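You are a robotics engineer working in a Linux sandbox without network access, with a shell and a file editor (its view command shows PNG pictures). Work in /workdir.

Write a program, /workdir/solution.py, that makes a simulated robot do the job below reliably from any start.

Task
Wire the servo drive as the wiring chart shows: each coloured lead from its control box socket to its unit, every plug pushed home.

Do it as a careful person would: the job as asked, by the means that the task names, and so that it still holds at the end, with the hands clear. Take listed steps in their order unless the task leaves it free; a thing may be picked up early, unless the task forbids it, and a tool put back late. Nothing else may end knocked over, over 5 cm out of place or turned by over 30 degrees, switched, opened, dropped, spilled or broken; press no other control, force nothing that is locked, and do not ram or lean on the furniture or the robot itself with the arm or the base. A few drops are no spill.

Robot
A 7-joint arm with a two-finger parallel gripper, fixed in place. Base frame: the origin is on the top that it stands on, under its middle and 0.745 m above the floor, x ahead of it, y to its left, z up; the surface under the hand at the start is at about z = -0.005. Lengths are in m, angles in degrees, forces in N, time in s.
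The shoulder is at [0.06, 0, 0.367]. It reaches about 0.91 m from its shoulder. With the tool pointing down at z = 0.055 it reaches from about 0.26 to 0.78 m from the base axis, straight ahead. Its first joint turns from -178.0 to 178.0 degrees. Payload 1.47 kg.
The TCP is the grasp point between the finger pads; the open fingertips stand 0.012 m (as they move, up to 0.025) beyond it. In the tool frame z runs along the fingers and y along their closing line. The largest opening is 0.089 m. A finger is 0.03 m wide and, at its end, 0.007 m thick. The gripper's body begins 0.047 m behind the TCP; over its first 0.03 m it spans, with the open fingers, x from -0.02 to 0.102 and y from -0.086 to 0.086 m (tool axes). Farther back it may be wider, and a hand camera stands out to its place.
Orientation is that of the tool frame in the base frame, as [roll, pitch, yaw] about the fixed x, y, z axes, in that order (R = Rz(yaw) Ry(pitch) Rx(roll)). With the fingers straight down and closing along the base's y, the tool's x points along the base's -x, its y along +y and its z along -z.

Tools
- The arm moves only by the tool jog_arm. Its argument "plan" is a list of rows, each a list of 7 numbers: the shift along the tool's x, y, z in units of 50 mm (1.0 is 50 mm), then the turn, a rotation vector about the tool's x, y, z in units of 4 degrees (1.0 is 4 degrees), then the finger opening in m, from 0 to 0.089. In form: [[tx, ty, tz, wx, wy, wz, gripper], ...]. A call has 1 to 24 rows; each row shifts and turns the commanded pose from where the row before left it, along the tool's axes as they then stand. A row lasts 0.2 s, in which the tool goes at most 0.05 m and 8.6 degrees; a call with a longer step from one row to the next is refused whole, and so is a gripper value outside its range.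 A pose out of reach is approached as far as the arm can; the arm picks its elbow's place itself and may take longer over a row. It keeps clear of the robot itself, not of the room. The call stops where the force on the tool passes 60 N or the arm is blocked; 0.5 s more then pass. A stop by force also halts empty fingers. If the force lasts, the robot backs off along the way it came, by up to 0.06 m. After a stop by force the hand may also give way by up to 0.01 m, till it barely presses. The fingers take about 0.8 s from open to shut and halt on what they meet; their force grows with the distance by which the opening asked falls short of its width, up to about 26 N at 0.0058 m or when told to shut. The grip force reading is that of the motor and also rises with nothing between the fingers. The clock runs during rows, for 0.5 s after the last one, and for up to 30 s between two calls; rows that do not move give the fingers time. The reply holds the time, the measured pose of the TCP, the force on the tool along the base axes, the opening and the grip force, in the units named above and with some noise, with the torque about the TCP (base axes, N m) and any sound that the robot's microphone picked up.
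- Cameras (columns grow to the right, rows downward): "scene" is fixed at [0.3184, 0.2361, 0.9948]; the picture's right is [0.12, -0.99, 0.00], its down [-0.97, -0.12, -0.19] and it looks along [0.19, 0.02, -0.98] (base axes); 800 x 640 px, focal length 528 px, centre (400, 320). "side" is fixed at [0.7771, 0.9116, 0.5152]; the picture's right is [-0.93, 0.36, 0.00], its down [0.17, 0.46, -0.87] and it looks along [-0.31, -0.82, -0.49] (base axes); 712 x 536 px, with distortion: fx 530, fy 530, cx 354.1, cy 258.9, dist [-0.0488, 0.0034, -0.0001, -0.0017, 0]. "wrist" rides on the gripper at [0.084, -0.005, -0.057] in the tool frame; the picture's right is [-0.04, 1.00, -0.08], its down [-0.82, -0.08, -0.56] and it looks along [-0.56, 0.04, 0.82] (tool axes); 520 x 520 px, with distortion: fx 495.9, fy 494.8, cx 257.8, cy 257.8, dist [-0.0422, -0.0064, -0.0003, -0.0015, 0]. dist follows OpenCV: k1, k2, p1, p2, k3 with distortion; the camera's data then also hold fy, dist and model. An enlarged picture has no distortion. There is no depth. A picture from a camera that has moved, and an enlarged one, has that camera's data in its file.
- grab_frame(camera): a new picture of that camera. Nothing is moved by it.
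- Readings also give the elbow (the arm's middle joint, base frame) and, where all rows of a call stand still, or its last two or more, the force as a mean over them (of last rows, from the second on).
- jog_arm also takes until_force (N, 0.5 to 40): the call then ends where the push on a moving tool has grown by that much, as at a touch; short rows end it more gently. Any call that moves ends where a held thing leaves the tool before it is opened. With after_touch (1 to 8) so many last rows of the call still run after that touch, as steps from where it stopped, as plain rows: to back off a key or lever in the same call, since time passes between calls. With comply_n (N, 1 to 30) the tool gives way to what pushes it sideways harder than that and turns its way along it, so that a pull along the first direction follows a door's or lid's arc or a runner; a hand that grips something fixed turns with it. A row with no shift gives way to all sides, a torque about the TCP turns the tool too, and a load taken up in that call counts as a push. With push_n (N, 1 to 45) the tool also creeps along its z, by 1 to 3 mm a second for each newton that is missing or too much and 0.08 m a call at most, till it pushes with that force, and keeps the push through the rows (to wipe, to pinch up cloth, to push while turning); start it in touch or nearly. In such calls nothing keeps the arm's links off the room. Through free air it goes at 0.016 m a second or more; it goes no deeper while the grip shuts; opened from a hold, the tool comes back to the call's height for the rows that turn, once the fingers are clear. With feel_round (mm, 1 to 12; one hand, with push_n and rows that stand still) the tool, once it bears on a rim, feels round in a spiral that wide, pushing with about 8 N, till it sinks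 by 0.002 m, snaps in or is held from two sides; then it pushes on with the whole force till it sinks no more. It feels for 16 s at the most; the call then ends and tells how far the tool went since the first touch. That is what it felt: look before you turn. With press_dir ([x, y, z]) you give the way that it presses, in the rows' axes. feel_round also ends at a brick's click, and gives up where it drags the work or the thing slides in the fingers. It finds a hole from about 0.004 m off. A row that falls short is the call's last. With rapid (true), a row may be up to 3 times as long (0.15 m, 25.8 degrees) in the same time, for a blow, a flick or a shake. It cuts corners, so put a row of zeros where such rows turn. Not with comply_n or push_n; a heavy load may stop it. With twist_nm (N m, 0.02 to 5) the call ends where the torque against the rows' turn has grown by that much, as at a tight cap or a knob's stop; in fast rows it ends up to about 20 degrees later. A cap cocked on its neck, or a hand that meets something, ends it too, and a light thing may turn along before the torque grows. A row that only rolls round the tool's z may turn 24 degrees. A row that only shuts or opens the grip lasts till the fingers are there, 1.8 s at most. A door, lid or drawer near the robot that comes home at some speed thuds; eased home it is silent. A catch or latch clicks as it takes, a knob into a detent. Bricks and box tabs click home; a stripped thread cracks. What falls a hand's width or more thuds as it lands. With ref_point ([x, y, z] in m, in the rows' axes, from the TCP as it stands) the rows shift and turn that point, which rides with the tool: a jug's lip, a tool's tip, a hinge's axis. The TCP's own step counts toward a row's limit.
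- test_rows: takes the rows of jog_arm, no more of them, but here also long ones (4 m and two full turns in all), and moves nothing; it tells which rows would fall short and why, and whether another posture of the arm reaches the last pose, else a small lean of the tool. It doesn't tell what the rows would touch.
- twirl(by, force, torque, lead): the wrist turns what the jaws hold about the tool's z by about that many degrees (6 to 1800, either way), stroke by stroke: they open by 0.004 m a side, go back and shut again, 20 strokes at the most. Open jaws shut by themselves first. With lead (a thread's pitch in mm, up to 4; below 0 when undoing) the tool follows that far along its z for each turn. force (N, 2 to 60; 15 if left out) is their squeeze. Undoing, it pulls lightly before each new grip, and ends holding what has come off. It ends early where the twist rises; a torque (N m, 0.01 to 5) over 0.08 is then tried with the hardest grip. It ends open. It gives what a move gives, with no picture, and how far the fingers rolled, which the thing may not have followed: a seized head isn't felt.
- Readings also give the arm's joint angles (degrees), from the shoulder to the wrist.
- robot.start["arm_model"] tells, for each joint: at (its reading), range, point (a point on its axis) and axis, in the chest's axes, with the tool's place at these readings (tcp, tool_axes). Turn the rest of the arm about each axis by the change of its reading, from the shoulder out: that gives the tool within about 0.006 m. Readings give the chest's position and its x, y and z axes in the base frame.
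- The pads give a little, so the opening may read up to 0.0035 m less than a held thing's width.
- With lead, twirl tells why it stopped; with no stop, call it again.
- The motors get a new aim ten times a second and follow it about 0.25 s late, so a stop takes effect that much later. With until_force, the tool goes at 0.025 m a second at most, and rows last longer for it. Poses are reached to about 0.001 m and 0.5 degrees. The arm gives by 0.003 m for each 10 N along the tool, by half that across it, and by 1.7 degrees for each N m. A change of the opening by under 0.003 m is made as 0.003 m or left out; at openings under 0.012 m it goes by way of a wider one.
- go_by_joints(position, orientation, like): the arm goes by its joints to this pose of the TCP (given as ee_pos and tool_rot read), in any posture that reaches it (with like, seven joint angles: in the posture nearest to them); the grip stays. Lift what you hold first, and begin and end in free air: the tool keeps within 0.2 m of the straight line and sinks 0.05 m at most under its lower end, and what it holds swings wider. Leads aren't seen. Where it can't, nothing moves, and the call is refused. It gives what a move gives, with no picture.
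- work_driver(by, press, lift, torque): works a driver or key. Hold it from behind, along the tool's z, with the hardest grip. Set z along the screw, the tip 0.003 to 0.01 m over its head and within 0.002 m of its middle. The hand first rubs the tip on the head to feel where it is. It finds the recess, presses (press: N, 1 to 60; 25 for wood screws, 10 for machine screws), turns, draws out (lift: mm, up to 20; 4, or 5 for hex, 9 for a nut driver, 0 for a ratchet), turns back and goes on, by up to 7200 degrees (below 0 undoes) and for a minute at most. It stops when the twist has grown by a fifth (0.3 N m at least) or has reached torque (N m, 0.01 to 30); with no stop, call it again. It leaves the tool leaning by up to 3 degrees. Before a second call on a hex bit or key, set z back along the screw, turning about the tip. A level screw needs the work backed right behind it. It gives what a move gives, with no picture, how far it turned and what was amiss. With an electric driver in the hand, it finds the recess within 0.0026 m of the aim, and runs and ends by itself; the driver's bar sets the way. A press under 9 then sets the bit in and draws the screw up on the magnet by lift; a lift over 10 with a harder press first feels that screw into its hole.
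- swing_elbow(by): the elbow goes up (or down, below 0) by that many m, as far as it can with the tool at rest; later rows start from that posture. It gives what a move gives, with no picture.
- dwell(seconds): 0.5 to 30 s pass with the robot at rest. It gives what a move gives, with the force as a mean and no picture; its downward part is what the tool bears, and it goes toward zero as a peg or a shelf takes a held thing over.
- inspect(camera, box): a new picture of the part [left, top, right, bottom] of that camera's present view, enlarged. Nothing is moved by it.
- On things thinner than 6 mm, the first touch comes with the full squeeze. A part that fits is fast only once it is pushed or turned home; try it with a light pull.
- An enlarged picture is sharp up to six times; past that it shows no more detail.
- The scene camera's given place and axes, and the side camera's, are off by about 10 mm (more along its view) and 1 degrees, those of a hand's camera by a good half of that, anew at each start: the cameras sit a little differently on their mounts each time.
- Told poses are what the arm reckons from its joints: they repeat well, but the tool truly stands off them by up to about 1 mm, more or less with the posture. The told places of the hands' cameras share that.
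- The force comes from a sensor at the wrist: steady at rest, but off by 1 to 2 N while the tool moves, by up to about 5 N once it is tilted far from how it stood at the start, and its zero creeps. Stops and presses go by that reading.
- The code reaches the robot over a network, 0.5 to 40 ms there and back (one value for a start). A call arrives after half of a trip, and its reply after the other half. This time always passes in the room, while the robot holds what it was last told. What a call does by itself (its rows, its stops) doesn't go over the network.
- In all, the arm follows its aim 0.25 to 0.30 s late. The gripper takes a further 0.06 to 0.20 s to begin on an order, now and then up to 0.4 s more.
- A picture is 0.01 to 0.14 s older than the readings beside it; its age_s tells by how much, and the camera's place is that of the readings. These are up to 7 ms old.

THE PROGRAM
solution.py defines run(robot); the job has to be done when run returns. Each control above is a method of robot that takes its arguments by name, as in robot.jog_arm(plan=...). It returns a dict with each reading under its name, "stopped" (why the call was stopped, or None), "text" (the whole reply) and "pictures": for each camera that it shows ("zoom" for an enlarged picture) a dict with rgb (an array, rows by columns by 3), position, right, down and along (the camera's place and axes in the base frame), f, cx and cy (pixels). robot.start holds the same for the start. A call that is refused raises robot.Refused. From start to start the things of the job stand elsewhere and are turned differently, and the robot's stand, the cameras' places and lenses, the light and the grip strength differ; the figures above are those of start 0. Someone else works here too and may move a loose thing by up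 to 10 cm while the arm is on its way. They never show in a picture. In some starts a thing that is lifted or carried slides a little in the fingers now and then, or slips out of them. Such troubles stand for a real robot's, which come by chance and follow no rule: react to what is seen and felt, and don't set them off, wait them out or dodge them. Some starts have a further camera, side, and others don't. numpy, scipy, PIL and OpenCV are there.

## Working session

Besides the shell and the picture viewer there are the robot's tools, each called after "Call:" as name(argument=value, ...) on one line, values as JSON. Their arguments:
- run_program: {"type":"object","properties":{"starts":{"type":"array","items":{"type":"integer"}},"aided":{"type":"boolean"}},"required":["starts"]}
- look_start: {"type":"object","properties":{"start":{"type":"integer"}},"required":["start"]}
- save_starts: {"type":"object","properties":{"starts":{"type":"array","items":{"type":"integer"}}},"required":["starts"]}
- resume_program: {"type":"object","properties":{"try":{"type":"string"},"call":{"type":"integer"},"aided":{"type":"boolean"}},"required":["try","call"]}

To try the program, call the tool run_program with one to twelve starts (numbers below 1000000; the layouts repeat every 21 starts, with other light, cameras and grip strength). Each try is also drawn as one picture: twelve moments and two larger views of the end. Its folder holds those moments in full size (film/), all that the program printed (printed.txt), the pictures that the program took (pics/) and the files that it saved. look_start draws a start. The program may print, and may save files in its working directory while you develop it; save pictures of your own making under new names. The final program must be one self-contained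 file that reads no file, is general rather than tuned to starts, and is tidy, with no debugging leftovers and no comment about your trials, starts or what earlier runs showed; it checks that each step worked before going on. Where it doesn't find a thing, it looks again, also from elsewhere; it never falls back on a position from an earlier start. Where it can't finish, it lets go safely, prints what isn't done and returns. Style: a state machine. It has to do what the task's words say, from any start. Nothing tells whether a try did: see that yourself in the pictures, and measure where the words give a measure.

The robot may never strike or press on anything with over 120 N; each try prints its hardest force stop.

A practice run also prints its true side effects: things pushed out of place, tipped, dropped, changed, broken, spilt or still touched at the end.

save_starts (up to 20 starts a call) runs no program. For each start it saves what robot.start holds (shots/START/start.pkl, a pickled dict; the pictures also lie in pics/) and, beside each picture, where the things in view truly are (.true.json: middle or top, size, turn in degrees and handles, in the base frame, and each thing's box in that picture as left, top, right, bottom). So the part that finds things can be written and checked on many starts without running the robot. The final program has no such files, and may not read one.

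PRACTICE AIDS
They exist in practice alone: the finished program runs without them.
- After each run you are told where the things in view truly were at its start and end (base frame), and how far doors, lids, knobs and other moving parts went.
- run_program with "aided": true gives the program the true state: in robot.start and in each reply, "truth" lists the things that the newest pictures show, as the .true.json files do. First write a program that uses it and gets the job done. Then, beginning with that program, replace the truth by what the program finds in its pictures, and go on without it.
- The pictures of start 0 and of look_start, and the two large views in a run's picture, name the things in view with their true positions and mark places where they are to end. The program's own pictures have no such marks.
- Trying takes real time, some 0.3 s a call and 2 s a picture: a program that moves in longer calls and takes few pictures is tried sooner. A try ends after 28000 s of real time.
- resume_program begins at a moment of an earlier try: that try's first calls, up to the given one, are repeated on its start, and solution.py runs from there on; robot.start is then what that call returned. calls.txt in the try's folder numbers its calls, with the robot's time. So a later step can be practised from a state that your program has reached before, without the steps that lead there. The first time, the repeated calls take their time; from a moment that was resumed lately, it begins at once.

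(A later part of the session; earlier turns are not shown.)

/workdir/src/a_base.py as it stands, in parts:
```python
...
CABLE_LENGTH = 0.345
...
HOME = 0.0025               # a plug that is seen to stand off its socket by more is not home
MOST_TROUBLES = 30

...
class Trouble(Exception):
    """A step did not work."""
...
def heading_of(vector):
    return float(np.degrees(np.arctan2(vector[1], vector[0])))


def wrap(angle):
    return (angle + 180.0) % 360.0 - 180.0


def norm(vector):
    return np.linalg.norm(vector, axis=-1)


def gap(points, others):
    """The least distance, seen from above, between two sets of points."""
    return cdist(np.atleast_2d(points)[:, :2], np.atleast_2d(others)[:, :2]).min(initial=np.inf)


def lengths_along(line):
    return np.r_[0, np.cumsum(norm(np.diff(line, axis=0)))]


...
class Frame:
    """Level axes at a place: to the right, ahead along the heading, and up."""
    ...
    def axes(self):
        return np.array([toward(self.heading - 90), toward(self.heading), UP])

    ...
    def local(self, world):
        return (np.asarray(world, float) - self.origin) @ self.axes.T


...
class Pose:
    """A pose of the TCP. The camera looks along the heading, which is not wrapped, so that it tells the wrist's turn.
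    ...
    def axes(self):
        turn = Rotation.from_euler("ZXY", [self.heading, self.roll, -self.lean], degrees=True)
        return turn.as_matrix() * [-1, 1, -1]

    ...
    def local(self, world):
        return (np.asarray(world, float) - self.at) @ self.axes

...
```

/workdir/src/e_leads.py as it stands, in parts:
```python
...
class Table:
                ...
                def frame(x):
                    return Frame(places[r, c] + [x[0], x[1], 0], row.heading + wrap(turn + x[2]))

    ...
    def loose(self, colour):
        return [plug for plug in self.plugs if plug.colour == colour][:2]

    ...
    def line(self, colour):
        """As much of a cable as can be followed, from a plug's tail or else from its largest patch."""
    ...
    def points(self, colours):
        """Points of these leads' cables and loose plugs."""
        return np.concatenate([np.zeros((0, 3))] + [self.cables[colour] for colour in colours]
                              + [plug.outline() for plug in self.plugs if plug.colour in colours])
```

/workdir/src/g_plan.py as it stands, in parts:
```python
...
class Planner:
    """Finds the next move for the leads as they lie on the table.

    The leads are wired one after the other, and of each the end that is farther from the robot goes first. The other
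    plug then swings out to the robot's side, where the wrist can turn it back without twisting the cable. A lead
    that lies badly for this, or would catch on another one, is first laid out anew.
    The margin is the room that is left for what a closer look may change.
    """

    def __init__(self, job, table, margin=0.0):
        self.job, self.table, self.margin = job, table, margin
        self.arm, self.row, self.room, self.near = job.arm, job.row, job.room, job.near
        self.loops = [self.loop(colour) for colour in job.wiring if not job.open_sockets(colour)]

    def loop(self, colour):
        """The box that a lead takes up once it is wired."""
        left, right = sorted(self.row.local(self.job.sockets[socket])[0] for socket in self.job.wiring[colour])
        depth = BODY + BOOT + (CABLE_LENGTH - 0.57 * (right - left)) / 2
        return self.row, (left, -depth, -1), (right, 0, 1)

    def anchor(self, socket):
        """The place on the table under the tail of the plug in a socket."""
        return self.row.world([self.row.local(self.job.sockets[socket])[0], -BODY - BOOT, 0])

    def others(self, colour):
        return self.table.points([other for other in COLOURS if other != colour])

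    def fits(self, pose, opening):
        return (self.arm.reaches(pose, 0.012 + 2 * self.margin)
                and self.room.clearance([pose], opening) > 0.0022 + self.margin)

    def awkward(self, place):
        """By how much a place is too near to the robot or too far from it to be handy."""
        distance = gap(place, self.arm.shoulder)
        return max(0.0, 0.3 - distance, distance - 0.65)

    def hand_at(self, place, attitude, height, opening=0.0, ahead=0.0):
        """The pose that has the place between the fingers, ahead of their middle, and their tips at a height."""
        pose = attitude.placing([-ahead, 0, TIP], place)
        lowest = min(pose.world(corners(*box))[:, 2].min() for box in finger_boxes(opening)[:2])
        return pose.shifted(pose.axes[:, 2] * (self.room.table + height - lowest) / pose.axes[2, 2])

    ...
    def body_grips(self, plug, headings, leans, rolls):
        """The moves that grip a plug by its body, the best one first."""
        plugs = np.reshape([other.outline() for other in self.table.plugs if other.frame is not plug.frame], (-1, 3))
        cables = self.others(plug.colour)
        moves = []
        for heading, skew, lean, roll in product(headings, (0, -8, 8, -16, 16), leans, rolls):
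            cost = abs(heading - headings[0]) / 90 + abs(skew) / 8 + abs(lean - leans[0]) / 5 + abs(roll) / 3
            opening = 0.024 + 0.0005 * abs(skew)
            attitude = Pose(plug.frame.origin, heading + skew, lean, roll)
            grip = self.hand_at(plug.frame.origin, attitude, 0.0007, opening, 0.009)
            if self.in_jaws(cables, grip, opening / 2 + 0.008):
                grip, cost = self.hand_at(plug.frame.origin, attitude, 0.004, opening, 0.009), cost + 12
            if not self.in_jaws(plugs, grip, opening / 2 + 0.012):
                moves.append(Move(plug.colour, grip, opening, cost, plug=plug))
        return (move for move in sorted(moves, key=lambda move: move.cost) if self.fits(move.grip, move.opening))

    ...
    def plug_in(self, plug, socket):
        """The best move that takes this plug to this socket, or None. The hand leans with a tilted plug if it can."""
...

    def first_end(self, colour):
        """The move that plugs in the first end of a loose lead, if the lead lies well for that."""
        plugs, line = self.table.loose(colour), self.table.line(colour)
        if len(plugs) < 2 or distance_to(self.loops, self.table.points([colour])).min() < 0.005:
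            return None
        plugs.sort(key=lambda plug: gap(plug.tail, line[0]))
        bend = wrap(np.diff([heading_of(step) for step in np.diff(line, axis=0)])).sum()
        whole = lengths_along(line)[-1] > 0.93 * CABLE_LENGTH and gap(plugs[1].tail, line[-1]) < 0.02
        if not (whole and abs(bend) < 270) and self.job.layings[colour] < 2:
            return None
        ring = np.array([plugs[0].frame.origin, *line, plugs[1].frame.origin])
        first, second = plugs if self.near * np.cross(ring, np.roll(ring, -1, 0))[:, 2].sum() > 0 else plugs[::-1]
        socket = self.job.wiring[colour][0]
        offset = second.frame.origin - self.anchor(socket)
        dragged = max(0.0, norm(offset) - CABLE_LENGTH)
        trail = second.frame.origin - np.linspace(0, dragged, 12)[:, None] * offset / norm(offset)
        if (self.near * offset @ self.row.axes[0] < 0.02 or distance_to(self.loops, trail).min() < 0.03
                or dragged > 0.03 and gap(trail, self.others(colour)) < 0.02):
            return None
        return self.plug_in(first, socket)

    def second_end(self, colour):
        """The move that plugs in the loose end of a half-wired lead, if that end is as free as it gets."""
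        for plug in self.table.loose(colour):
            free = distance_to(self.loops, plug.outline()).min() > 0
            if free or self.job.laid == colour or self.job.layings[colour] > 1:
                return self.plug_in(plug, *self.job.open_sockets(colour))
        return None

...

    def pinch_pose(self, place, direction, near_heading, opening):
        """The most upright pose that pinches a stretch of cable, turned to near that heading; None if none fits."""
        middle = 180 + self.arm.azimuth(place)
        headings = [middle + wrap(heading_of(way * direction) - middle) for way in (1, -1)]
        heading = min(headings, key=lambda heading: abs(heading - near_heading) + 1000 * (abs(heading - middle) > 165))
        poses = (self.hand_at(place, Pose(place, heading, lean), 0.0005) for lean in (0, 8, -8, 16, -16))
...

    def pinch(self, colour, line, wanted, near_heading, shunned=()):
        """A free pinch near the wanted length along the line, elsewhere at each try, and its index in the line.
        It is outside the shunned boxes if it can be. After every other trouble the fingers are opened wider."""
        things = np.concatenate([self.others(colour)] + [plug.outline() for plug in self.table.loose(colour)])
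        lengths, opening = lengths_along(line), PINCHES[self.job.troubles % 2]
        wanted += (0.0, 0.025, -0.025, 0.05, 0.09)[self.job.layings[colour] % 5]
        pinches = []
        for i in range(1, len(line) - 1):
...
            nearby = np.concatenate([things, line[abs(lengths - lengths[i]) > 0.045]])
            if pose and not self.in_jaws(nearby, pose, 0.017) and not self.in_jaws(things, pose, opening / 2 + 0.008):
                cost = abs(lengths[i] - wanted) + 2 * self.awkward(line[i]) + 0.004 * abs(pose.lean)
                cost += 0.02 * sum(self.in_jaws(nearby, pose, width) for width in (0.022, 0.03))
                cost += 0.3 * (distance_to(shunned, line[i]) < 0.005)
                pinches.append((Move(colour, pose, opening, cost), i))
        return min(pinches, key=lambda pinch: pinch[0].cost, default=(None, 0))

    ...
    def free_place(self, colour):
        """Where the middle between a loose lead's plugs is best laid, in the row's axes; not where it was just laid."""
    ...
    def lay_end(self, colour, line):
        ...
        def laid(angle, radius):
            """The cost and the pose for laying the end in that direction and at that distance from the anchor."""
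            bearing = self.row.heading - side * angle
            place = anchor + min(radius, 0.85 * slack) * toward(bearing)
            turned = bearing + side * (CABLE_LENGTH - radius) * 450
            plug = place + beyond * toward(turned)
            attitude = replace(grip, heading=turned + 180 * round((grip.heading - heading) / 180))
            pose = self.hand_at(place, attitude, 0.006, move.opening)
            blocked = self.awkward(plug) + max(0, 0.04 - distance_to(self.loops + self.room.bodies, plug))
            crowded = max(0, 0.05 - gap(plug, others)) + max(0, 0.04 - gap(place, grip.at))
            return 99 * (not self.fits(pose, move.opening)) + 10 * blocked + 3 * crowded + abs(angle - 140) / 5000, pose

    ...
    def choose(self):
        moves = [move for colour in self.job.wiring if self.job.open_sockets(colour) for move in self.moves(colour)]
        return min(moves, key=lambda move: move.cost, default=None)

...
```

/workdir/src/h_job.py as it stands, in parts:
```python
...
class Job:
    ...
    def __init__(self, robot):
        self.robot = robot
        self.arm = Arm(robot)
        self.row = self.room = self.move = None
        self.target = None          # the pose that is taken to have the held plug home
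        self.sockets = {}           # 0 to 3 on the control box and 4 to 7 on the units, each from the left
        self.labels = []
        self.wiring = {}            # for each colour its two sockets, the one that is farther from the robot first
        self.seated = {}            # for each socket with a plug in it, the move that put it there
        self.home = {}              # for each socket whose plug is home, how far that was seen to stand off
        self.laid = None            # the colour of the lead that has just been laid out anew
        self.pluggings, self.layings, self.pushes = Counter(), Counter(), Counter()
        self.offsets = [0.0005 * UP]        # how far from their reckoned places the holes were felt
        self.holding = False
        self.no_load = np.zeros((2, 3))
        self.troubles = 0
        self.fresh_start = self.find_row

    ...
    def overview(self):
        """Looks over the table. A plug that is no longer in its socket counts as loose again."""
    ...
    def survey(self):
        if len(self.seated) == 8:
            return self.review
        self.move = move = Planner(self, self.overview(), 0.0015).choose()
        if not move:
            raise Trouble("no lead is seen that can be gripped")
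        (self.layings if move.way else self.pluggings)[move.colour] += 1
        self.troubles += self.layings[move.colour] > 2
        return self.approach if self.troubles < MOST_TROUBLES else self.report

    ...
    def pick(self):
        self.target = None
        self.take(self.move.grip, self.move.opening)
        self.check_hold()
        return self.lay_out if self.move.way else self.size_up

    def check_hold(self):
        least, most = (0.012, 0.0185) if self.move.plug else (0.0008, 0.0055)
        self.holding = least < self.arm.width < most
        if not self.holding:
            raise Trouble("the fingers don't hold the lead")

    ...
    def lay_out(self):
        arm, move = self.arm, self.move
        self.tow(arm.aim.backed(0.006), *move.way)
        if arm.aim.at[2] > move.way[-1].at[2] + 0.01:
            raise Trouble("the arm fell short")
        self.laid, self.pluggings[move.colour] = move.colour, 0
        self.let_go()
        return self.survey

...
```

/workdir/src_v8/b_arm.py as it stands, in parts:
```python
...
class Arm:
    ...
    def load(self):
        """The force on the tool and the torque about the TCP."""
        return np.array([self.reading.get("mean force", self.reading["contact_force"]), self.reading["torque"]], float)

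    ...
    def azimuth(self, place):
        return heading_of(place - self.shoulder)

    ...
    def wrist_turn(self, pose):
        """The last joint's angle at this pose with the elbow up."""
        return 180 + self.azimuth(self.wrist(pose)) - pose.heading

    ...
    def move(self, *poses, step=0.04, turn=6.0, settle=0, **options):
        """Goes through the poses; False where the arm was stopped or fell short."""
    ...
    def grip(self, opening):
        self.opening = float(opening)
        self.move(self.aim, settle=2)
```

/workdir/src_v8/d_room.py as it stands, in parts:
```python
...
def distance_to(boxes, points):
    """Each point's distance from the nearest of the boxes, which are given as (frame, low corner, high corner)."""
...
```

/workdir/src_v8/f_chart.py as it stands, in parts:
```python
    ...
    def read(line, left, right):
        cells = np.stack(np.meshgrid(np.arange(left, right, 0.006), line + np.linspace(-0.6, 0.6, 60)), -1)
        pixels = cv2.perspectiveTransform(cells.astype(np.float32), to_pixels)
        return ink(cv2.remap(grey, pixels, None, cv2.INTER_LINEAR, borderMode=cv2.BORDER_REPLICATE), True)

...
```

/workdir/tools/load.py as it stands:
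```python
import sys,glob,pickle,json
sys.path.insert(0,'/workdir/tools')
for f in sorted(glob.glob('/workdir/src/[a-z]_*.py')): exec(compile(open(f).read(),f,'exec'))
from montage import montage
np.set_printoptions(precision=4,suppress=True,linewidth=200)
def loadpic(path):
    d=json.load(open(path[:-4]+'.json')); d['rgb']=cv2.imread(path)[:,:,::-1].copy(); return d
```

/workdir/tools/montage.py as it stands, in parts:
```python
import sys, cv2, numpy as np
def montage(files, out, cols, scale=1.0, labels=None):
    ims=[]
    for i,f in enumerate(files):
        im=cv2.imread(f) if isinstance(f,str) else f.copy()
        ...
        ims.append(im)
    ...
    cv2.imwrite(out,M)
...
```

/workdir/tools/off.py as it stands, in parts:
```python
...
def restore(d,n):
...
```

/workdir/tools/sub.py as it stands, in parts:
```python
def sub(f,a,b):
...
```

View /tmp/m.png

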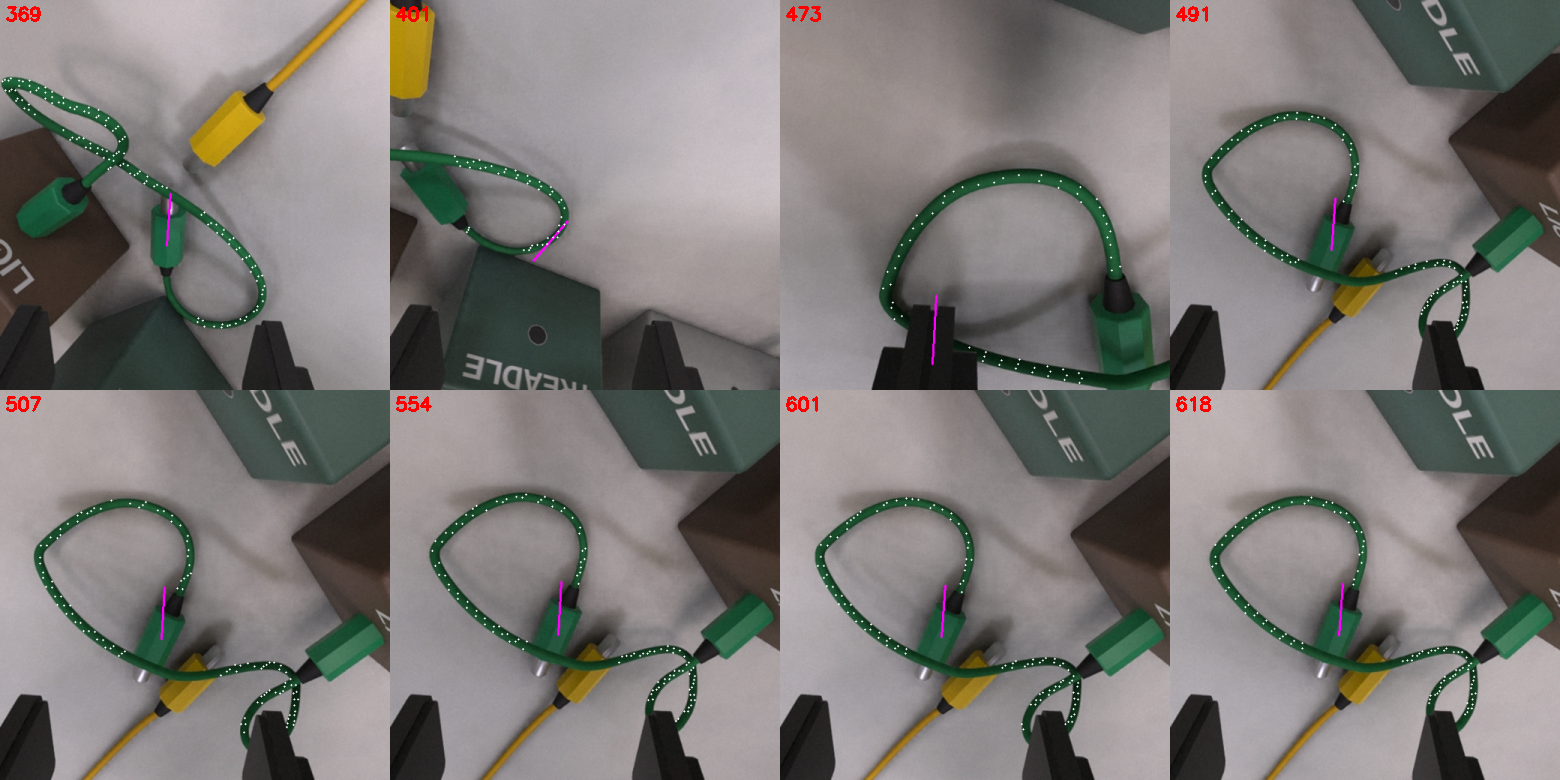

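```bash
cd /workdir && cat > /tmp/e3.py <<'E'
exec(open('/workdir/tools/sub.py').read())
sub('g_plan.py','''    The margin is the room that is left for what a closer look may change.
    """

    def __init__(self, job, table, margin=0.0):
        self.job, self.table, self.margin = job, table, margin
''','''    The margin is the room that is left for what a closer look may change. A grip that was missed twice is not chosen.
    """

    def __init__(self, job, table, margin=0.0, missed=()):
        self.job, self.table, self.margin, self.missed = job, table, margin, missed
''')
sub('g_plan.py','''    def awkward(self, place):''','''    def can_grip(self, pose, opening):
        misses = sum(gap(pose.at, grip.at) < 0.012 and abs(pose.heading - grip.heading) < 45 for grip in self.missed)
        return misses < 2 and self.fits(pose, opening)

    def awkward(self, place):''')
sub('g_plan.py','''        return (move for move in sorted(moves, key=lambda move: move.cost) if self.fits(move.grip, move.opening))''',
'''        return (move for move in sorted(moves, key=lambda move: move.cost) if self.can_grip(move.grip, move.opening))''')
sub('g_plan.py','''    def pinch_pose(self, place, direction, near_heading, opening):
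        """The most upright pose that pinches a stretch of cable, turned to near that heading; None if none fits."""
        middle = 180 + self.arm.azimuth(place)
        headings = [middle + wrap(heading_of(way * direction) - middle) for way in (1, -1)]
        heading = min(headings, key=lambda heading: abs(heading - near_heading) + 1000 * (abs(heading - middle) > 165))
        poses = (self.hand_at(place, Pose(place, heading, lean), 0.0005) for lean in (0, 8, -8, 16, -16))
        return next((pose for pose in poses if self.fits(pose, opening)), None)
''','''    def pinch_pose(self, place, direction, near_heading, opening, other_way=False):
        """The most upright pose that pinches a stretch of cable, turned to near that heading or the other way round;
        None if none fits."""
        middle = 180 + self.arm.azimuth(place)
        headings = [middle + wrap(heading_of(way * direction) - middle) for way in (1, -1)]
        headings.sort(key=lambda heading: abs(heading - near_heading) + 1000 * (abs(heading - middle) > 165))
        poses = (self.hand_at(place, Pose(place, headings[other_way], lean), 0.0005) for lean in (0, 8, -8, 16, -16))
        return next((pose for pose in poses if self.can_grip(pose, opening)), None)
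''')
sub('g_plan.py','''        for i in range(1, len(line) - 1):
            pose = self.pinch_pose(line[i], line[i - 1] - line[i + 1], near_heading, opening)''','''        for i, other_way in product(range(1, len(line) - 1), (False, True)):
            pose = self.pinch_pose(line[i], line[i - 1] - line[i + 1], near_heading, opening, other_way)''')
sub('g_plan.py','''                cost += 0.3 * (distance_to(shunned, line[i]) < 0.005)''','''                cost += 0.3 * (distance_to(shunned, line[i]) < 0.005) + 0.15 * other_way''')
sub('h_job.py','''        self.pluggings, self.layings''','''        self.missed = []            # the grips that were tried since a lead was last held
        self.pluggings, self.layings''')
sub('h_job.py','''        self.move = move = Planner(self, self.overview(), 0.0015).choose()
        if not move:
            raise Trouble("no lead is seen that can be gripped")
        (self.layings if move.way else self.pluggings)[move.colour] += 1
        self.troubles += self.layings[move.colour] > 2
''','''        self.move = move = Planner(self, self.overview(), 0.0015, self.missed).choose()
        if not move:
            self.missed = []
            raise Trouble("no lead is seen that can be gripped")
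        self.missed.append(move.grip)
        (self.layings if move.way else self.pluggings)[move.colour] += 1
''')
sub('h_job.py','''        self.check_hold()
        return self.lay_out if''','''        self.check_hold()
        self.missed = []
        return self.lay_out if''')
sub('h_job.py','''        self.laid, self.pluggings[move.colour] = move.colour, 0
''','''        self.laid, self.pluggings[move.colour] = move.colour, 0
        self.troubles += self.layings[move.colour] > 2
''')
sub('a_base.py','MOST_TROUBLES = 30','MOST_TROUBLES = 40')
E
python /tmp/e3.py && tools/build.sh && cat > /tmp/t6.py <<'E'
exec(open('/workdir/tools/off.py').read())
import time
for n in (366,488,504):
    job,table,K=restore('039_start6',n); t=table(); missed=[]
    for l in range(8):
        job.layings['green']=l; job.troubles=l; t0=time.time()
        m=Planner(job,t,0.0015,missed).choose()
        if not m: print(n,l,None); missed=[]; continue
        missed.append(m.grip)
        print(n,l,m.colour,bool(m.plug),job.row.local(m.grip.at)[:2].round(3),round(m.grip.heading-job.row.heading),m.grip.lean,m.opening,'->',m.way and (job.row.local(m.way[-1].at)[:2].round(3),round(m.way[-1].heading-job.row.heading),round(job.arm.wrist_turn(m.way[-1]))),round(time.time()-t0,1))
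E
python /tmp/t6.py; grep -E "^(STATE (lay_out|push_home)|TROUBLE|MOVES)" runs/039_start102/trace.txt | sed 's/np.float64//g' | cut -c1-140 | tail -32; python tools/montage.py /tmp/m2.png 4 0.8 $(ls runs/039_start102/plan*.png | sed -n '2p;6,20p')
```

```text
366 0 green True [ 0.243 -0.043] 49 0 0.024 -> (array([ 0.132, -0.238]), -73, 177) 0.4
366 1 green True [ 0.243 -0.043] 49 0 0.024 -> (array([ 0.132, -0.238]), -73, 177) 0.4
366 2 green False [ 0.186 -0.047] 32 8 0.018 -> (array([ 0.176, -0.154]), 52, 48) 0.3
366 3 green False [ 0.186 -0.047] 32 8 0.03 -> (array([ 0.176, -0.154]), 52, 48) 0.4
366 4 green False [ 0.208 -0.058] 82 0 0.018 -> (array([ 0.172, -0.151]), 52, 51) 0.4
366 5 yellow True [ 0.271 -0.101] 3 12.0 0.028 -> () 0.6
366 6 green False [ 0.208 -0.058] 82 0 0.018 -> (array([ 0.172, -0.151]), 52, 51) 0.4
366 7 yellow True [ 0.271 -0.101] 3 12.0 0.028 -> () 0.6
488 0 green True [ 0.234 -0.08 ] 225 -8 0.032 -> (array([ 0.174, -0.141]), 52, 57) 0.3
488 1 green True [ 0.234 -0.08 ] 225 -8 0.032 -> (array([ 0.174, -0.141]), 52, 57) 0.3
488 2 green False [ 0.175 -0.078] -4 0 0.018 -> (array([ 0.223, -0.128]), -73, 177) 0.2
488 3 green False [ 0.175 -0.078] -4 0 0.03 -> (array([ 0.223, -0.128]), -73, 177) 0.3
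488 4 green False [ 0.179 -0.06 ] -29 8 0.018 -> (array([ 0.199, -0.131]), -308, 410) 0.3
488 5 green False [ 0.179 -0.06 ] -29 8 0.03 -> (array([ 0.199, -0.131]), -308, 410) 0.2
488 6 green False [ 0.179 -0.084] 55 0 0.018 -> (array([ 0.195, -0.128]), 232, -128) 0.5
488 7 green False [ 0.179 -0.084] 55 0 0.03 -> (array([ 0.195, -0.128]), 232, -128) 0.5
504 0 green True [ 0.236 -0.078] 228 -8 0.032 -> (array([ 0.171, -0.145]), 52, 56) 0.3
504 1 green True [ 0.236 -0.078] 228 -8 0.032 -> (array([ 0.171, -0.145]), 52, 56) 0.3
504 2 green False [ 0.175 -0.072] -12 0 0.018 -> (array([ 0.218, -0.133]), -73, 176) 0.2
504 3 green False [ 0.175 -0.072] -12 0 0.03 -> (array([ 0.218, -0.133]), -73, 176) 0.3
504 4 green False [ 0.176 -0.085] 11 8 0.018 -> (array([ 0.219, -0.128]), -73, 177) 0.3
504 5 green False [ 0.176 -0.085] 11 8 0.03 -> (array([ 0.219, -0.128]), -73, 177) 0.2
504 6 green False [ 0.182 -0.055] -39 8 0.018 -> (array([ 0.193, -0.136]), -308, 409) 0.3
504 7 green False [ 0.182 -0.055] -39 8 0.03 -> (array([ 0.193, -0.136]), -308, 409) 0.3
MOVES [('green', None, (17.9))]
STATE lay_out green None
MOVES [('red', None, (19.1))]
MOVES [('green', 7, (-42.6)), ('green', None, (-24.5))]
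STATE push_home green 7
MOVES [('red', None, (19.6))]
MOVES [('green', 2, (-94.0)), ('green', None, -84.0)]
STATE push_home green 2
MOVES [('red', None, (19.1))]
STATE lay_out red None
MOVES [('red', None, -9)]
STATE lay_out red None
MOVES [('red', None, (-13.6))]
STATE lay_out red None
MOVES [('red', None, (-3.7))]
STATE lay_out red None
MOVES [('red', None, 15)]
STATE lay_out red None
MOVES [('red', None, (9.4))]
STATE lay_out red None
MOVES [('red', None, (17.1))]
STATE lay_out red None
MOVES [('red', None, 39)]
STATE lay_out red None
MOVES [('red', None, (36.4))]
STATE lay_out red None
MOVES [('red', None, (40.4))]
STATE lay_out red None
MOVES [('red', 0, (-50.0)), ('red', None, 63)]
STATE push_home red 0
MOVES [('red', 4, (-98.6)), ('red', None, -90)]
STATE push_home red 4
```

View /tmp/m2.png

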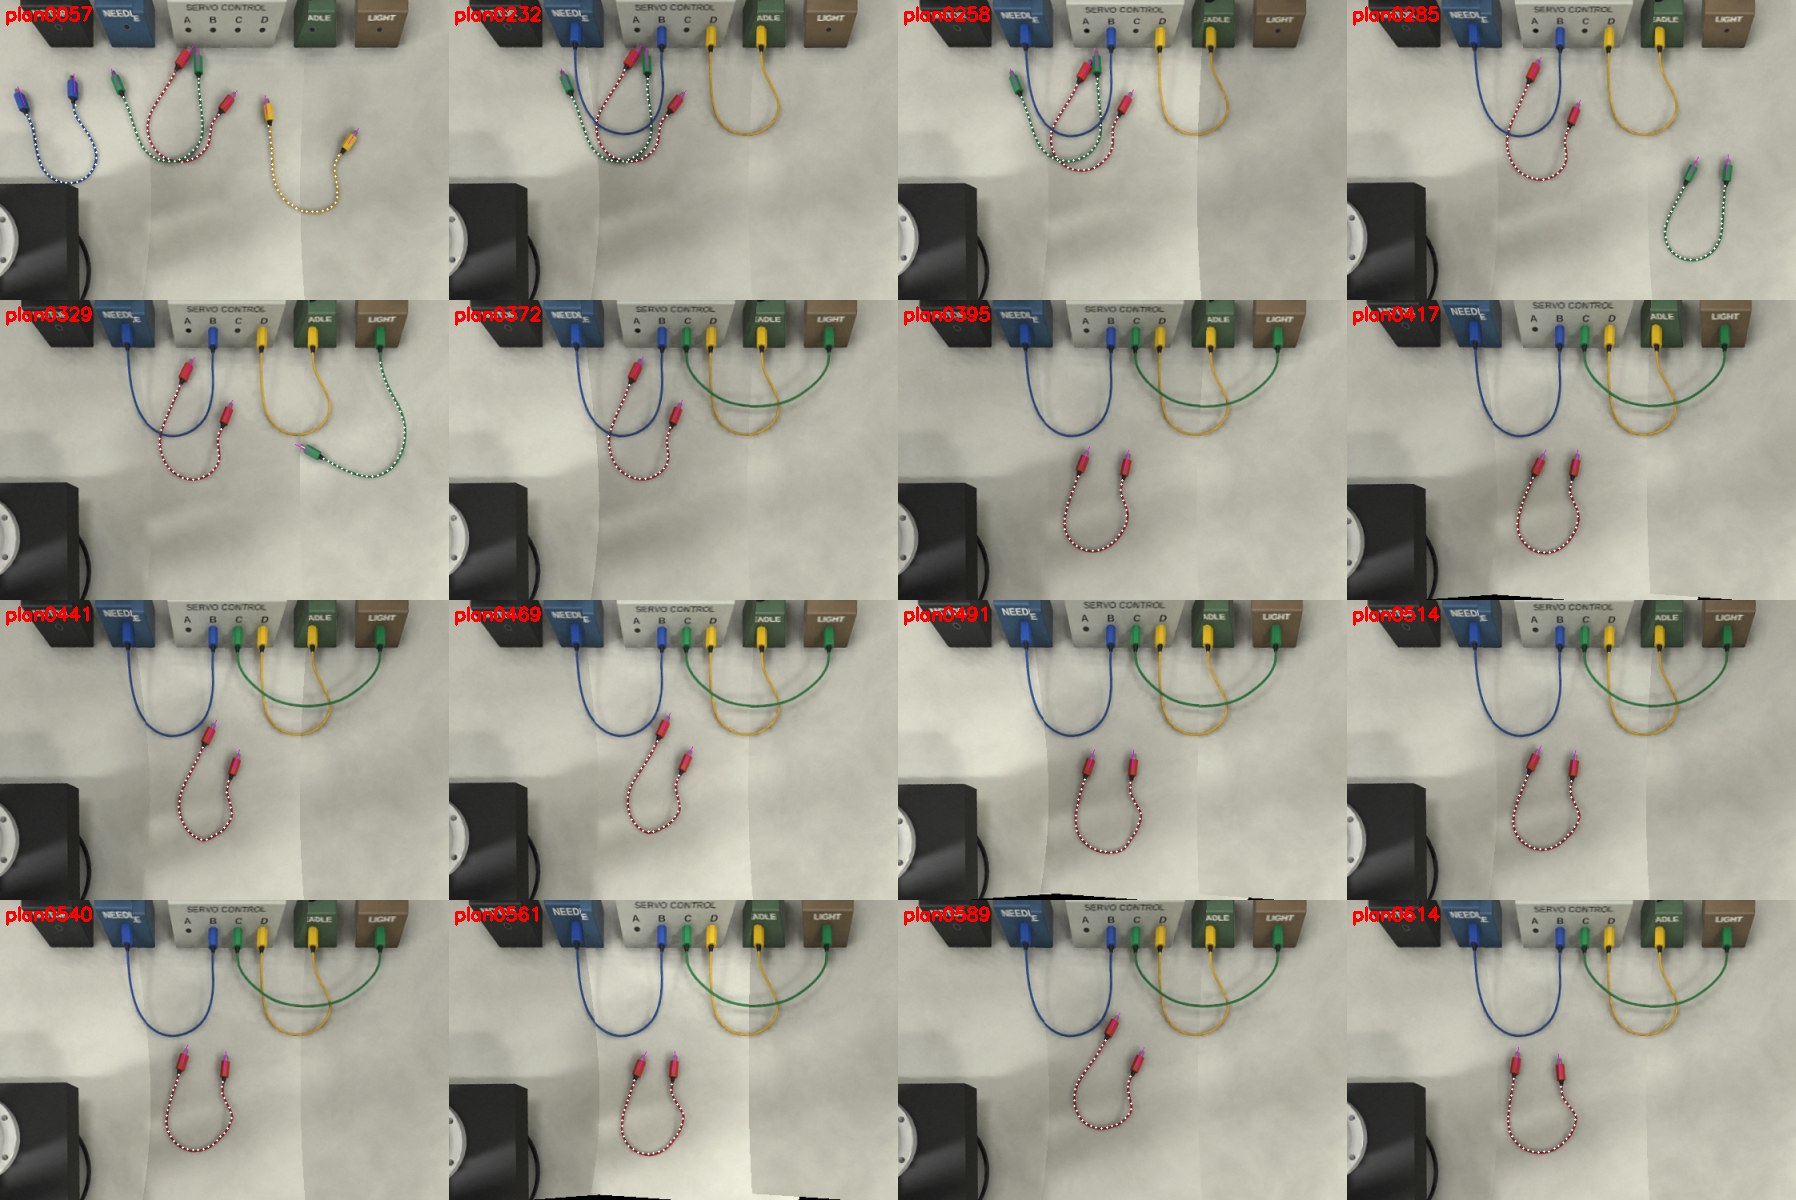

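```bash
cd /workdir && cat > /tmp/t7.py <<'E'
exec(open('/workdir/tools/off.py').read())
for n in (395,417,491,514,540,561,614):
    job,table,K=restore('039_start102',n); t=table(); P=Planner(job,t,.0015)
    ps=sorted(t.loose('red'),key=lambda p:job.row.local(p.frame.origin)[0]); a=P.anchor(0)
    r=[]
    for l in (0,1,2): job.layings['red']=l; r.append(bool(P.first_end('red')))
    print(n,round(job.near*(ps[0].frame.origin-a)@job.row.axes[0],3),distance_to(P.loops,ps[0].frame.origin).round(3),distance_to(P.loops,t.points(['red'])).min().round(3),bool(P.plug_in(ps[1],0)),r,P.free_place('red'))
E
python /tmp/t7.py; cat > /tmp/e4.py <<'E'
exec(open('/workdir/tools/sub.py').read())
s=open('/workdir/src/g_plan.py').read()
a=s.index('    def first_end'); b=s.index('    def second_end')
sub('g_plan.py',s[a:b],'''    def first_end(self, colour):
        """The move that plugs in the first end of a loose lead, if the lead lies well for that or as well as it gets:
        in one plain bend, with its other plug on the robot's side and free to be dragged."""
        plugs, line = self.table.loose(colour), self.table.line(colour)
        if len(plugs) < 2 or distance_to(self.loops, self.table.points([colour])).min() < 0.005:
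            return None
        plugs.sort(key=lambda plug: gap(plug.tail, line[0]))
        bend = wrap(np.diff([heading_of(step) for step in np.diff(line, axis=0)])).sum()
        whole = lengths_along(line)[-1] > 0.93 * CABLE_LENGTH and gap(plugs[1].tail, line[-1]) < 0.02
        ring = np.array([plugs[0].frame.origin, *line, plugs[1].frame.origin])
        first, second = plugs if self.near * np.cross(ring, np.roll(ring, -1, 0))[:, 2].sum() > 0 else plugs[::-1]
        socket = self.job.wiring[colour][0]
        offset = second.frame.origin - self.anchor(socket)
        dragged = max(0.0, norm(offset) - CABLE_LENGTH)
        trail = second.frame.origin - np.linspace(0, dragged, 12)[:, None] * offset / norm(offset)
        snags = distance_to(self.loops, trail).min() < 0.03 or dragged > 0.03 and gap(trail, self.others(colour)) < 0.02
        lies_well = whole and abs(bend) < 270 and self.near * offset @ self.row.axes[0] > 0.02 and not snags
        return self.plug_in(first, socket) if lies_well or self.job.layings[colour] > 1 else None

''')
sub('g_plan.py','''            attitude = replace(grip, heading=turned + 180 * round((grip.heading - heading) / 180))
            pose = self.hand_at(place, attitude, 0.006, move.opening)
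            blocked = self.awkward(plug) + max(0, 0.04 - distance_to(self.loops + self.room.bodies, plug))
''','''            wanted, middle = turned + 180 * round((grip.heading - heading) / 180), 180 + self.arm.azimuth(place)
            attitude = replace(grip, heading=np.clip(wanted, middle - 170, middle + 170))
            pose = self.hand_at(place, attitude, 0.006, move.opening)
            blocked = self.awkward(plug) + max(0, 0.04 - distance_to(self.loops + self.room.bodies, plug))
            blocked += abs(wanted - attitude.heading) / 5000
''')
E
python /tmp/e4.py; python /tmp/t7.py; python /tmp/t6.py | sed -n '1p;11,14p'; grep -E "^(OFF|TILT|TRY|STATE (review|push_again))" runs/039_start81/trace.txt | tail -42 | tr '\n' ';';  python tools/kept.py 039_start81:$(python - <<'E'
import pickle
K=pickle.load(open('/workdir/runs/039_start81/kept.pkl','rb'))
print(','.join(str(k['n']) for k in K if k['tag']=='seated' and k['socket']==7 or k['tag']=='gripped' and 380<k['n']<420))
E
)
```

```text
395 0.01 0.05 0.025 True [False, False, False] [-0.06 -0.22  0.  ]
417 -0.002 0.055 0.03 True [False, False, False] [-0.06 -0.22  0.  ]
491 -0.001 0.056 0.03 True [False, False, False] [-0.06 -0.22  0.  ]
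514 0.007 0.047 0.022 True [False, False, False] [-0.06 -0.22  0.  ]
540 0.015 0.047 0.021 True [False, False, False] [-0.06 -0.22  0.  ]
561 0.0 0.058 0.033 True [False, False, False] [-0.06 -0.22  0.  ]
614 0.04 0.054 0.027 True [True, True, True] [-0.06 -0.22  0.  ]
395 0.01 0.05 0.025 True [False, False, True] [-0.06 -0.22  0.  ]
417 -0.002 0.055 0.03 True [False, False, True] [-0.06 -0.22  0.  ]
491 -0.001 0.056 0.03 True [False, False, True] [-0.06 -0.22  0.  ]
514 0.007 0.047 0.022 True [False, False, True] [-0.06 -0.22  0.  ]
540 0.015 0.047 0.021 True [False, False, True] [-0.06 -0.22  0.  ]
561 0.0 0.058 0.033 True [False, False, True] [-0.06 -0.22  0.  ]
614 0.04 0.054 0.027 True [True, True, True] [-0.06 -0.22  0.  ]
366 0 green True [ 0.243 -0.043] 49 0 0.024 -> (array([ 0.193, -0.215]), -75, 179) 0.3
488 2 green False [ 0.175 -0.078] -4 0 0.018 -> (array([ 0.223, -0.128]), -66, 170) 0.2
488 3 green False [ 0.175 -0.078] -4 0 0.03 -> (array([ 0.223, -0.128]), -66, 170) 0.3
488 4 green False [ 0.179 -0.06 ] -29 8 0.018 -> (array([ 0.27 , -0.167]), -70, 169) 0.3
488 5 green False [ 0.179 -0.06 ] -29 8 0.03 -> (array([ 0.27 , -0.167]), -70, 169) 0.2
OFF green 7 -1.7;TILT 0.0 lean 4.0 length 25.5 29.1;TRY 0.0 0.0;OFF green 2 0.5;TILT 0.0 lean 4.0 length 24.8 29.1;TRY 0.0 0.0;OFF blue 1 0.9;TILT 5.5 lean 12.0 length 26.5 29.1;TILT 5.0 lean 17.5 length 26.9 29.1;TRY 0.0 0.0;TRY 3.4 3.4000000000000004;TRY -3.4 -3.4000000000000004;TRY 6.8 6.8;TRY 10.2 9.18;TRY 13.6 2.719999999999999;TRY 17.0 0.0;TRY -1.7 -1.6999999999999993;OFF blue 5 -1.5;TILT 0.0 lean 4.0 length 25.8 29.1;TRY 0.0 0.0;OFF red 0 2.1;TILT 2.5 lean 12.0 length 24.9 29.1;TRY 0.0 0.0;TRY 3.4 3.4000000000000004;TRY -3.4 -3.4000000000000004;OFF red 4 -0.9;STATE review red 4;OFF yellow 6 2.9;OFF yellow 3 0.7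;OFF green 7 0.9;STATE push_again green 7;OFF green 7 0.9;OFF green 7 1.7;STATE review green 7;OFF yellow 6 2.5;OFF yellow 3 0.7;OFF green 7 1.9;OFF green 2 0.5;OFF blue 1 1.7;OFF blue 5 -1.1;OFF red 0 1.5;OFF red 4 -1.1;
```

View /tmp/m.png

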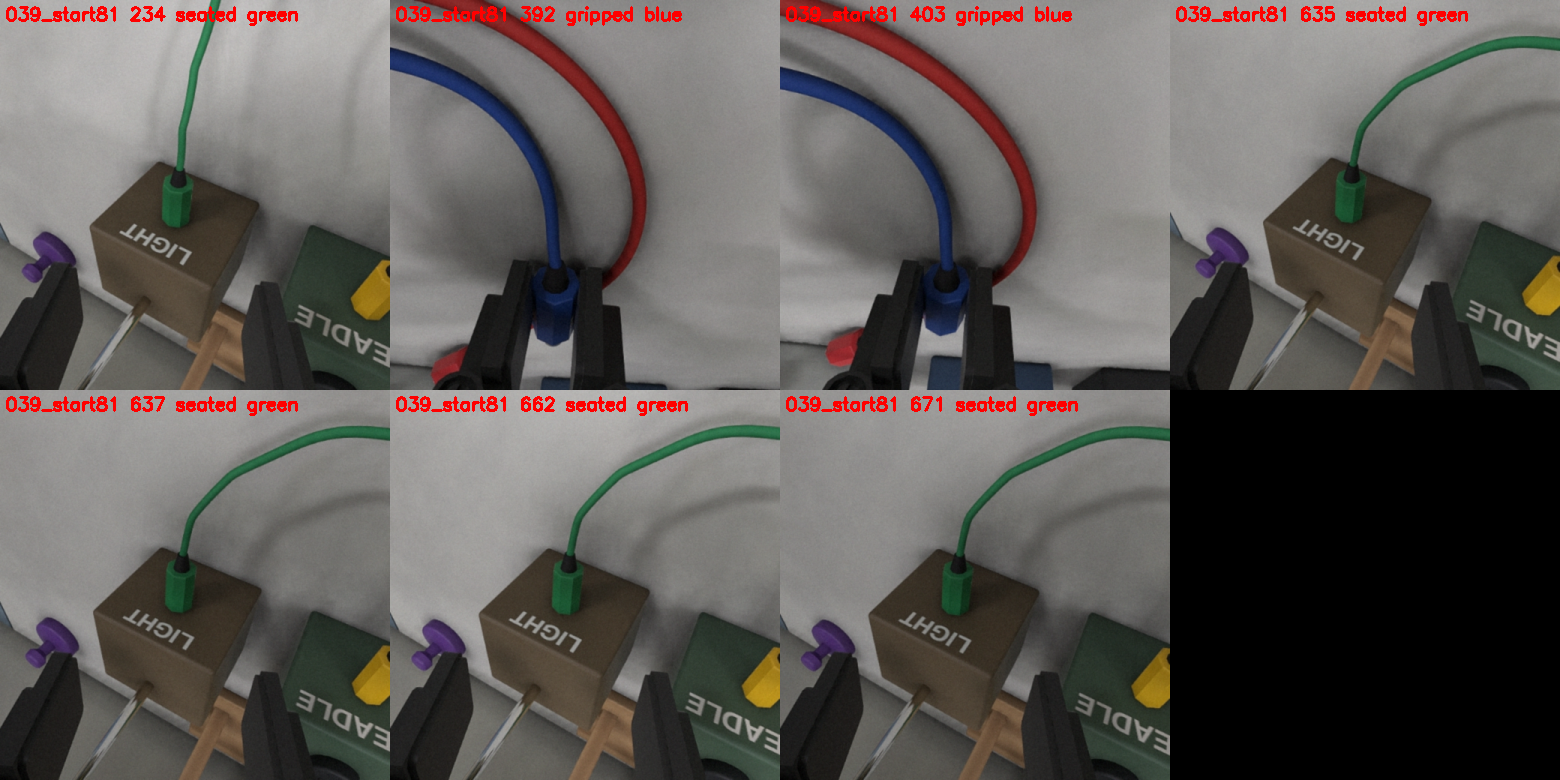

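```bash
cd /workdir && for d in runs/039_*; do echo $d $(grep "^TILT" $d/trace.txt | awk '{printf "%.1f ", $6-$7}') '|' $(grep "^OFF" $d/trace.txt | tail -8 | awk '{printf "%s ", $4}'); done; cat > /tmp/t8.py <<'E'
exec(open('/workdir/tools/off.py').read())
for d in ('039_start81','039_start131'):
    job,table,K=restore(d,10000)
    print(d,'table',job.room.table,job.row.origin[2])
    for k in K.values():
        if k['tag']!='gripped': continue
        o,h,l=k['plug']
        t=min((t for t in k['truth'] if t['name']==k['colour']+' plug'),key=lambda t:norm(t['centre']-o))
        print(k['n'],k['colour'],k['socket'],(Frame(o,h).local(t['centre'])*1000).round(1),t['tilt'],t['foot_top_z'],round(k['grip']['lean']))
E
python /tmp/t8.py; grep -A8 "STATE touch_table" runs/039_start81/trace.txt | tail -1 | cut -c1-200;  grep -B6 -m1 "STATE survey" runs/039_start81/trace.txt | cut -c1-200
```

```text
runs/039_start102 -5.2 -3.4 -3.7 -5.2 -8.1 -4.5 -3.8 -7.3 | 0.5 0.3 -0.1 0.7 0.1 -0.1 0.1 0.3
runs/039_start131 -4.3 -3.9 -8.0 -5.5 -4.1 -5.9 -4.3 -4.9 | 0.8 0.8 0.2 1.2 0.2 1.0 0.8 0.8
runs/039_start132 -3.7 -7.3 -3.8 -7.9 -4.0 -3.8 2.9 -4.1 | -0.0 -0.0 0.2 0.4 -0.0 0.4 -0.4 -0.4
runs/039_start133 -3.7 -5.2 -4.9 -3.1 -7.9 -3.9 -3.2 -4.9 | -0.1 -0.3 0.5 0.9 -0.3 -0.9 -0.1 -0.5
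runs/039_start153 -3.8 -7.2 -3.8 -7.0 -7.3 -3.9 -5.8 -3.6 | -0.0 0.2 0.2 -0.2 -0.0 -0.0 -0.0 0.6
runs/039_start174 -4.6 -6.7 -4.7 -7.9 -7.0 0.0 -2.3 -5.1 -5.3 -4.1 | 0.2 1.4 0.4 -0.6 0.6 0.4 0.4 -0.4
runs/039_start48 -3.3 -7.3 -7.4 -3.6 -3.4 -5.4 -4.9 -2.7 | 0.4 0.6 0.6 -0.2 1.0 0.6 1.0 0.6
runs/039_start6 -3.6 -12.5 -3.5 -7.2 -4.9 | -0.0 0.4 -0.0 0.6 -0.8
runs/039_start69 -2.9 -6.0 -3.2 -6.8 6.3 -3.4 -4.8 -2.7 | 0.7 0.9 0.7 1.1 1.5 0.5 0.9 1.1
runs/039_start81 -4.7 -2.5 -4.5 -3.6 -4.3 -2.6 -2.2 -3.3 -4.2 | 2.5 0.7 1.9 0.5 1.7 -1.1 1.5 -1.1
039_start81 table -0.007300000000000001 -0.0036310792991811097
67 yellow 6 [1.  0.1 1.3] 90 [-0.006, 0.01] 12
122 yellow 3 [ 0.8 -1.9  1.3] 90 [-0.006, 0.01] 4
213 green 7 [ 0.3 -3.6  1.1] 90 [-0.007, 0.01] 12
254 green 2 [ 0.6 -3.   1.3] 90 [-0.006, 0.01] 4
319 blue 1 [-0.2 -0.4  1.3] 88 [-0.007, 0.011] 4
392 blue 5 [-0.  -4.4  2.7] 94 [-0.009, 0.016] 12
403 blue 5 [ 0.1 -4.5  1.7] 93 [-0.008, 0.015] 18
537 red 0 [ 0.9 -0.8  1.3] 90 [-0.006, 0.01] 4
585 red 4 [-0.4 -4.4  1.3] 90 [-0.006, 0.01] 12
039_start131 table -0.0086 -0.007264923296963155
68 yellow 6 [ 0.1  1.9 -0.6] 90 [-0.009, 0.008] 12
113 yellow 3 [ 0.1  1.4 -0.6] 90 [-0.009, 0.008] 4
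156 green 7 [ 0.6  2.5 -0.6] 90 [-0.009, 0.008] 12
199 green 2 [-0.6  1.7  0.4] 86 [-0.01, 0.01] 4
241 blue 1 [-0.7  1.4 -0.6] 90 [-0.009, 0.008] 4
283 blue 5 [-0.9  1.6 -0.6] 90 [-0.009, 0.008] 12
348 red 0 [-0.5  1.6 -0.6] 90 [-0.009, 0.008] 4
387 red 4 [-0.5  2.5 -0.6] 90 [-0.009, 0.008] 12
  48 jog_arm {'plan': 13} 73.2 [0.3632, -0.486, 0.0411] [-179.9, -0.1, 179.3] F [0.2, -0.1, 0.2] g 0.0196 q [-64, 46, 6, 101, -9, 33, 128] []
  46 jog_arm {'plan': 7} 66.7 [0.1116, -0.3838, 0.3849] [-179.9, -9.9, 179.3] F [0.2, 0.6, 0.1] g 0.0888 q [-75, -16, -2, 124, -10, 75, 107] []
  47 grab_frame {'camera': 'wrist'} []
  48 jog_arm {'plan': 13} 73.2 [0.3632, -0.486, 0.0411] [-179.9, -0.1, 179.3] F [0.2, -0.1, 0.2] g 0.0196 q [-64, 46, 6, 101, -9, 33, 128] []
  49 jog_arm {'plan': 24, 'until_force': 3} 78.6 [0.363, -0.4867, 0.0177] [-179.9, -0.2, 179.3] F [0.0, 0.5, 2.0] g 0.0196 q [-63, 49, 6, 100, -9, 31, 128] []
  50 jog_arm {'plan': 8, 'until_force': 3} 79.8 [0.3629, -0.4865, 0.0177] [180.0, -0.2, 179.2] F [0.3, 0.5, 0.9] g 0.0196 q [-63, 49, 6, 100, -9, 31, 128] ['stopped in row 3: the force on the tool cha
  51 jog_arm {'plan': 3} 81.4 [0.3621, -0.4853, 0.1215] [180.0, 0.4, 179.2] F [0.0, -0.1, 0.3] g 0.0196 q [-65, 36, 8, 104, -6, 41, 127] []
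STATE survey
```

```bash
cd /workdir && cat > /tmp/t9.py <<'E'
exec(open('/workdir/tools/load.py').read())
import re
R={}
for f in sorted(glob.glob('/workdir/runs/0[23]*/kept.pkl')):
    d=f.split('/')[3]
    if int(d[:3])<25: continue
    try: T=[k for k in pickle.load(open(f,'rb')) if k['tag']=='table'][-1]
    except Exception as e: continue
    S=T['sockets']; pitch=norm(S[0]-S[3])/3
    disc=(T['z']+pitch-np.mean([S[i][2] for i in range(8)]))*1000
    E=[[float(x) for x in re.search(r'end \[(.*?)\]',l).group(1).split()] for l in open(f[:-8]+'trace.txt') if l.startswith('INSERT') and 'snap' in l]
    if E: R[d]=(disc,*np.median(E,0)[:3])
A=np.array(list(R.values()))
print(len(A),np.median(A,0),A.std(0),np.corrcoef(A[:,0],A[:,3])[0,1])
for d,r in sorted(R.items(),key=lambda x:x[1][0]):
    if abs(r[0]+.5)>.7 or abs(r[1])>1 or abs(r[2])>1.8: print(d,np.round(r,1))
E
python /tmp/t9.py
```

```text
55 [-0.6248  0.      0.1    -0.2   ] [0.6599 0.3027 0.9003 0.4463] 0.776154119719032
039_start81 [-3.5  0.4  3.6 -1.2]
038_start81 [-3.5  1.9  3.4 -2.8]
027_start54 [-1.5 -0.4  1.3 -1. ]
027_start42 [-1.5  0.1  0.6 -0.2]
026_start121 [-1.3  0.   0.6 -0.3]
038_start39 [-1.2  0.   0.5 -0.3]
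025_start110 [-0.9  0.2  2.4 -0.5]
038_start27 [-0.3  0.   1.8 -0.9]
```

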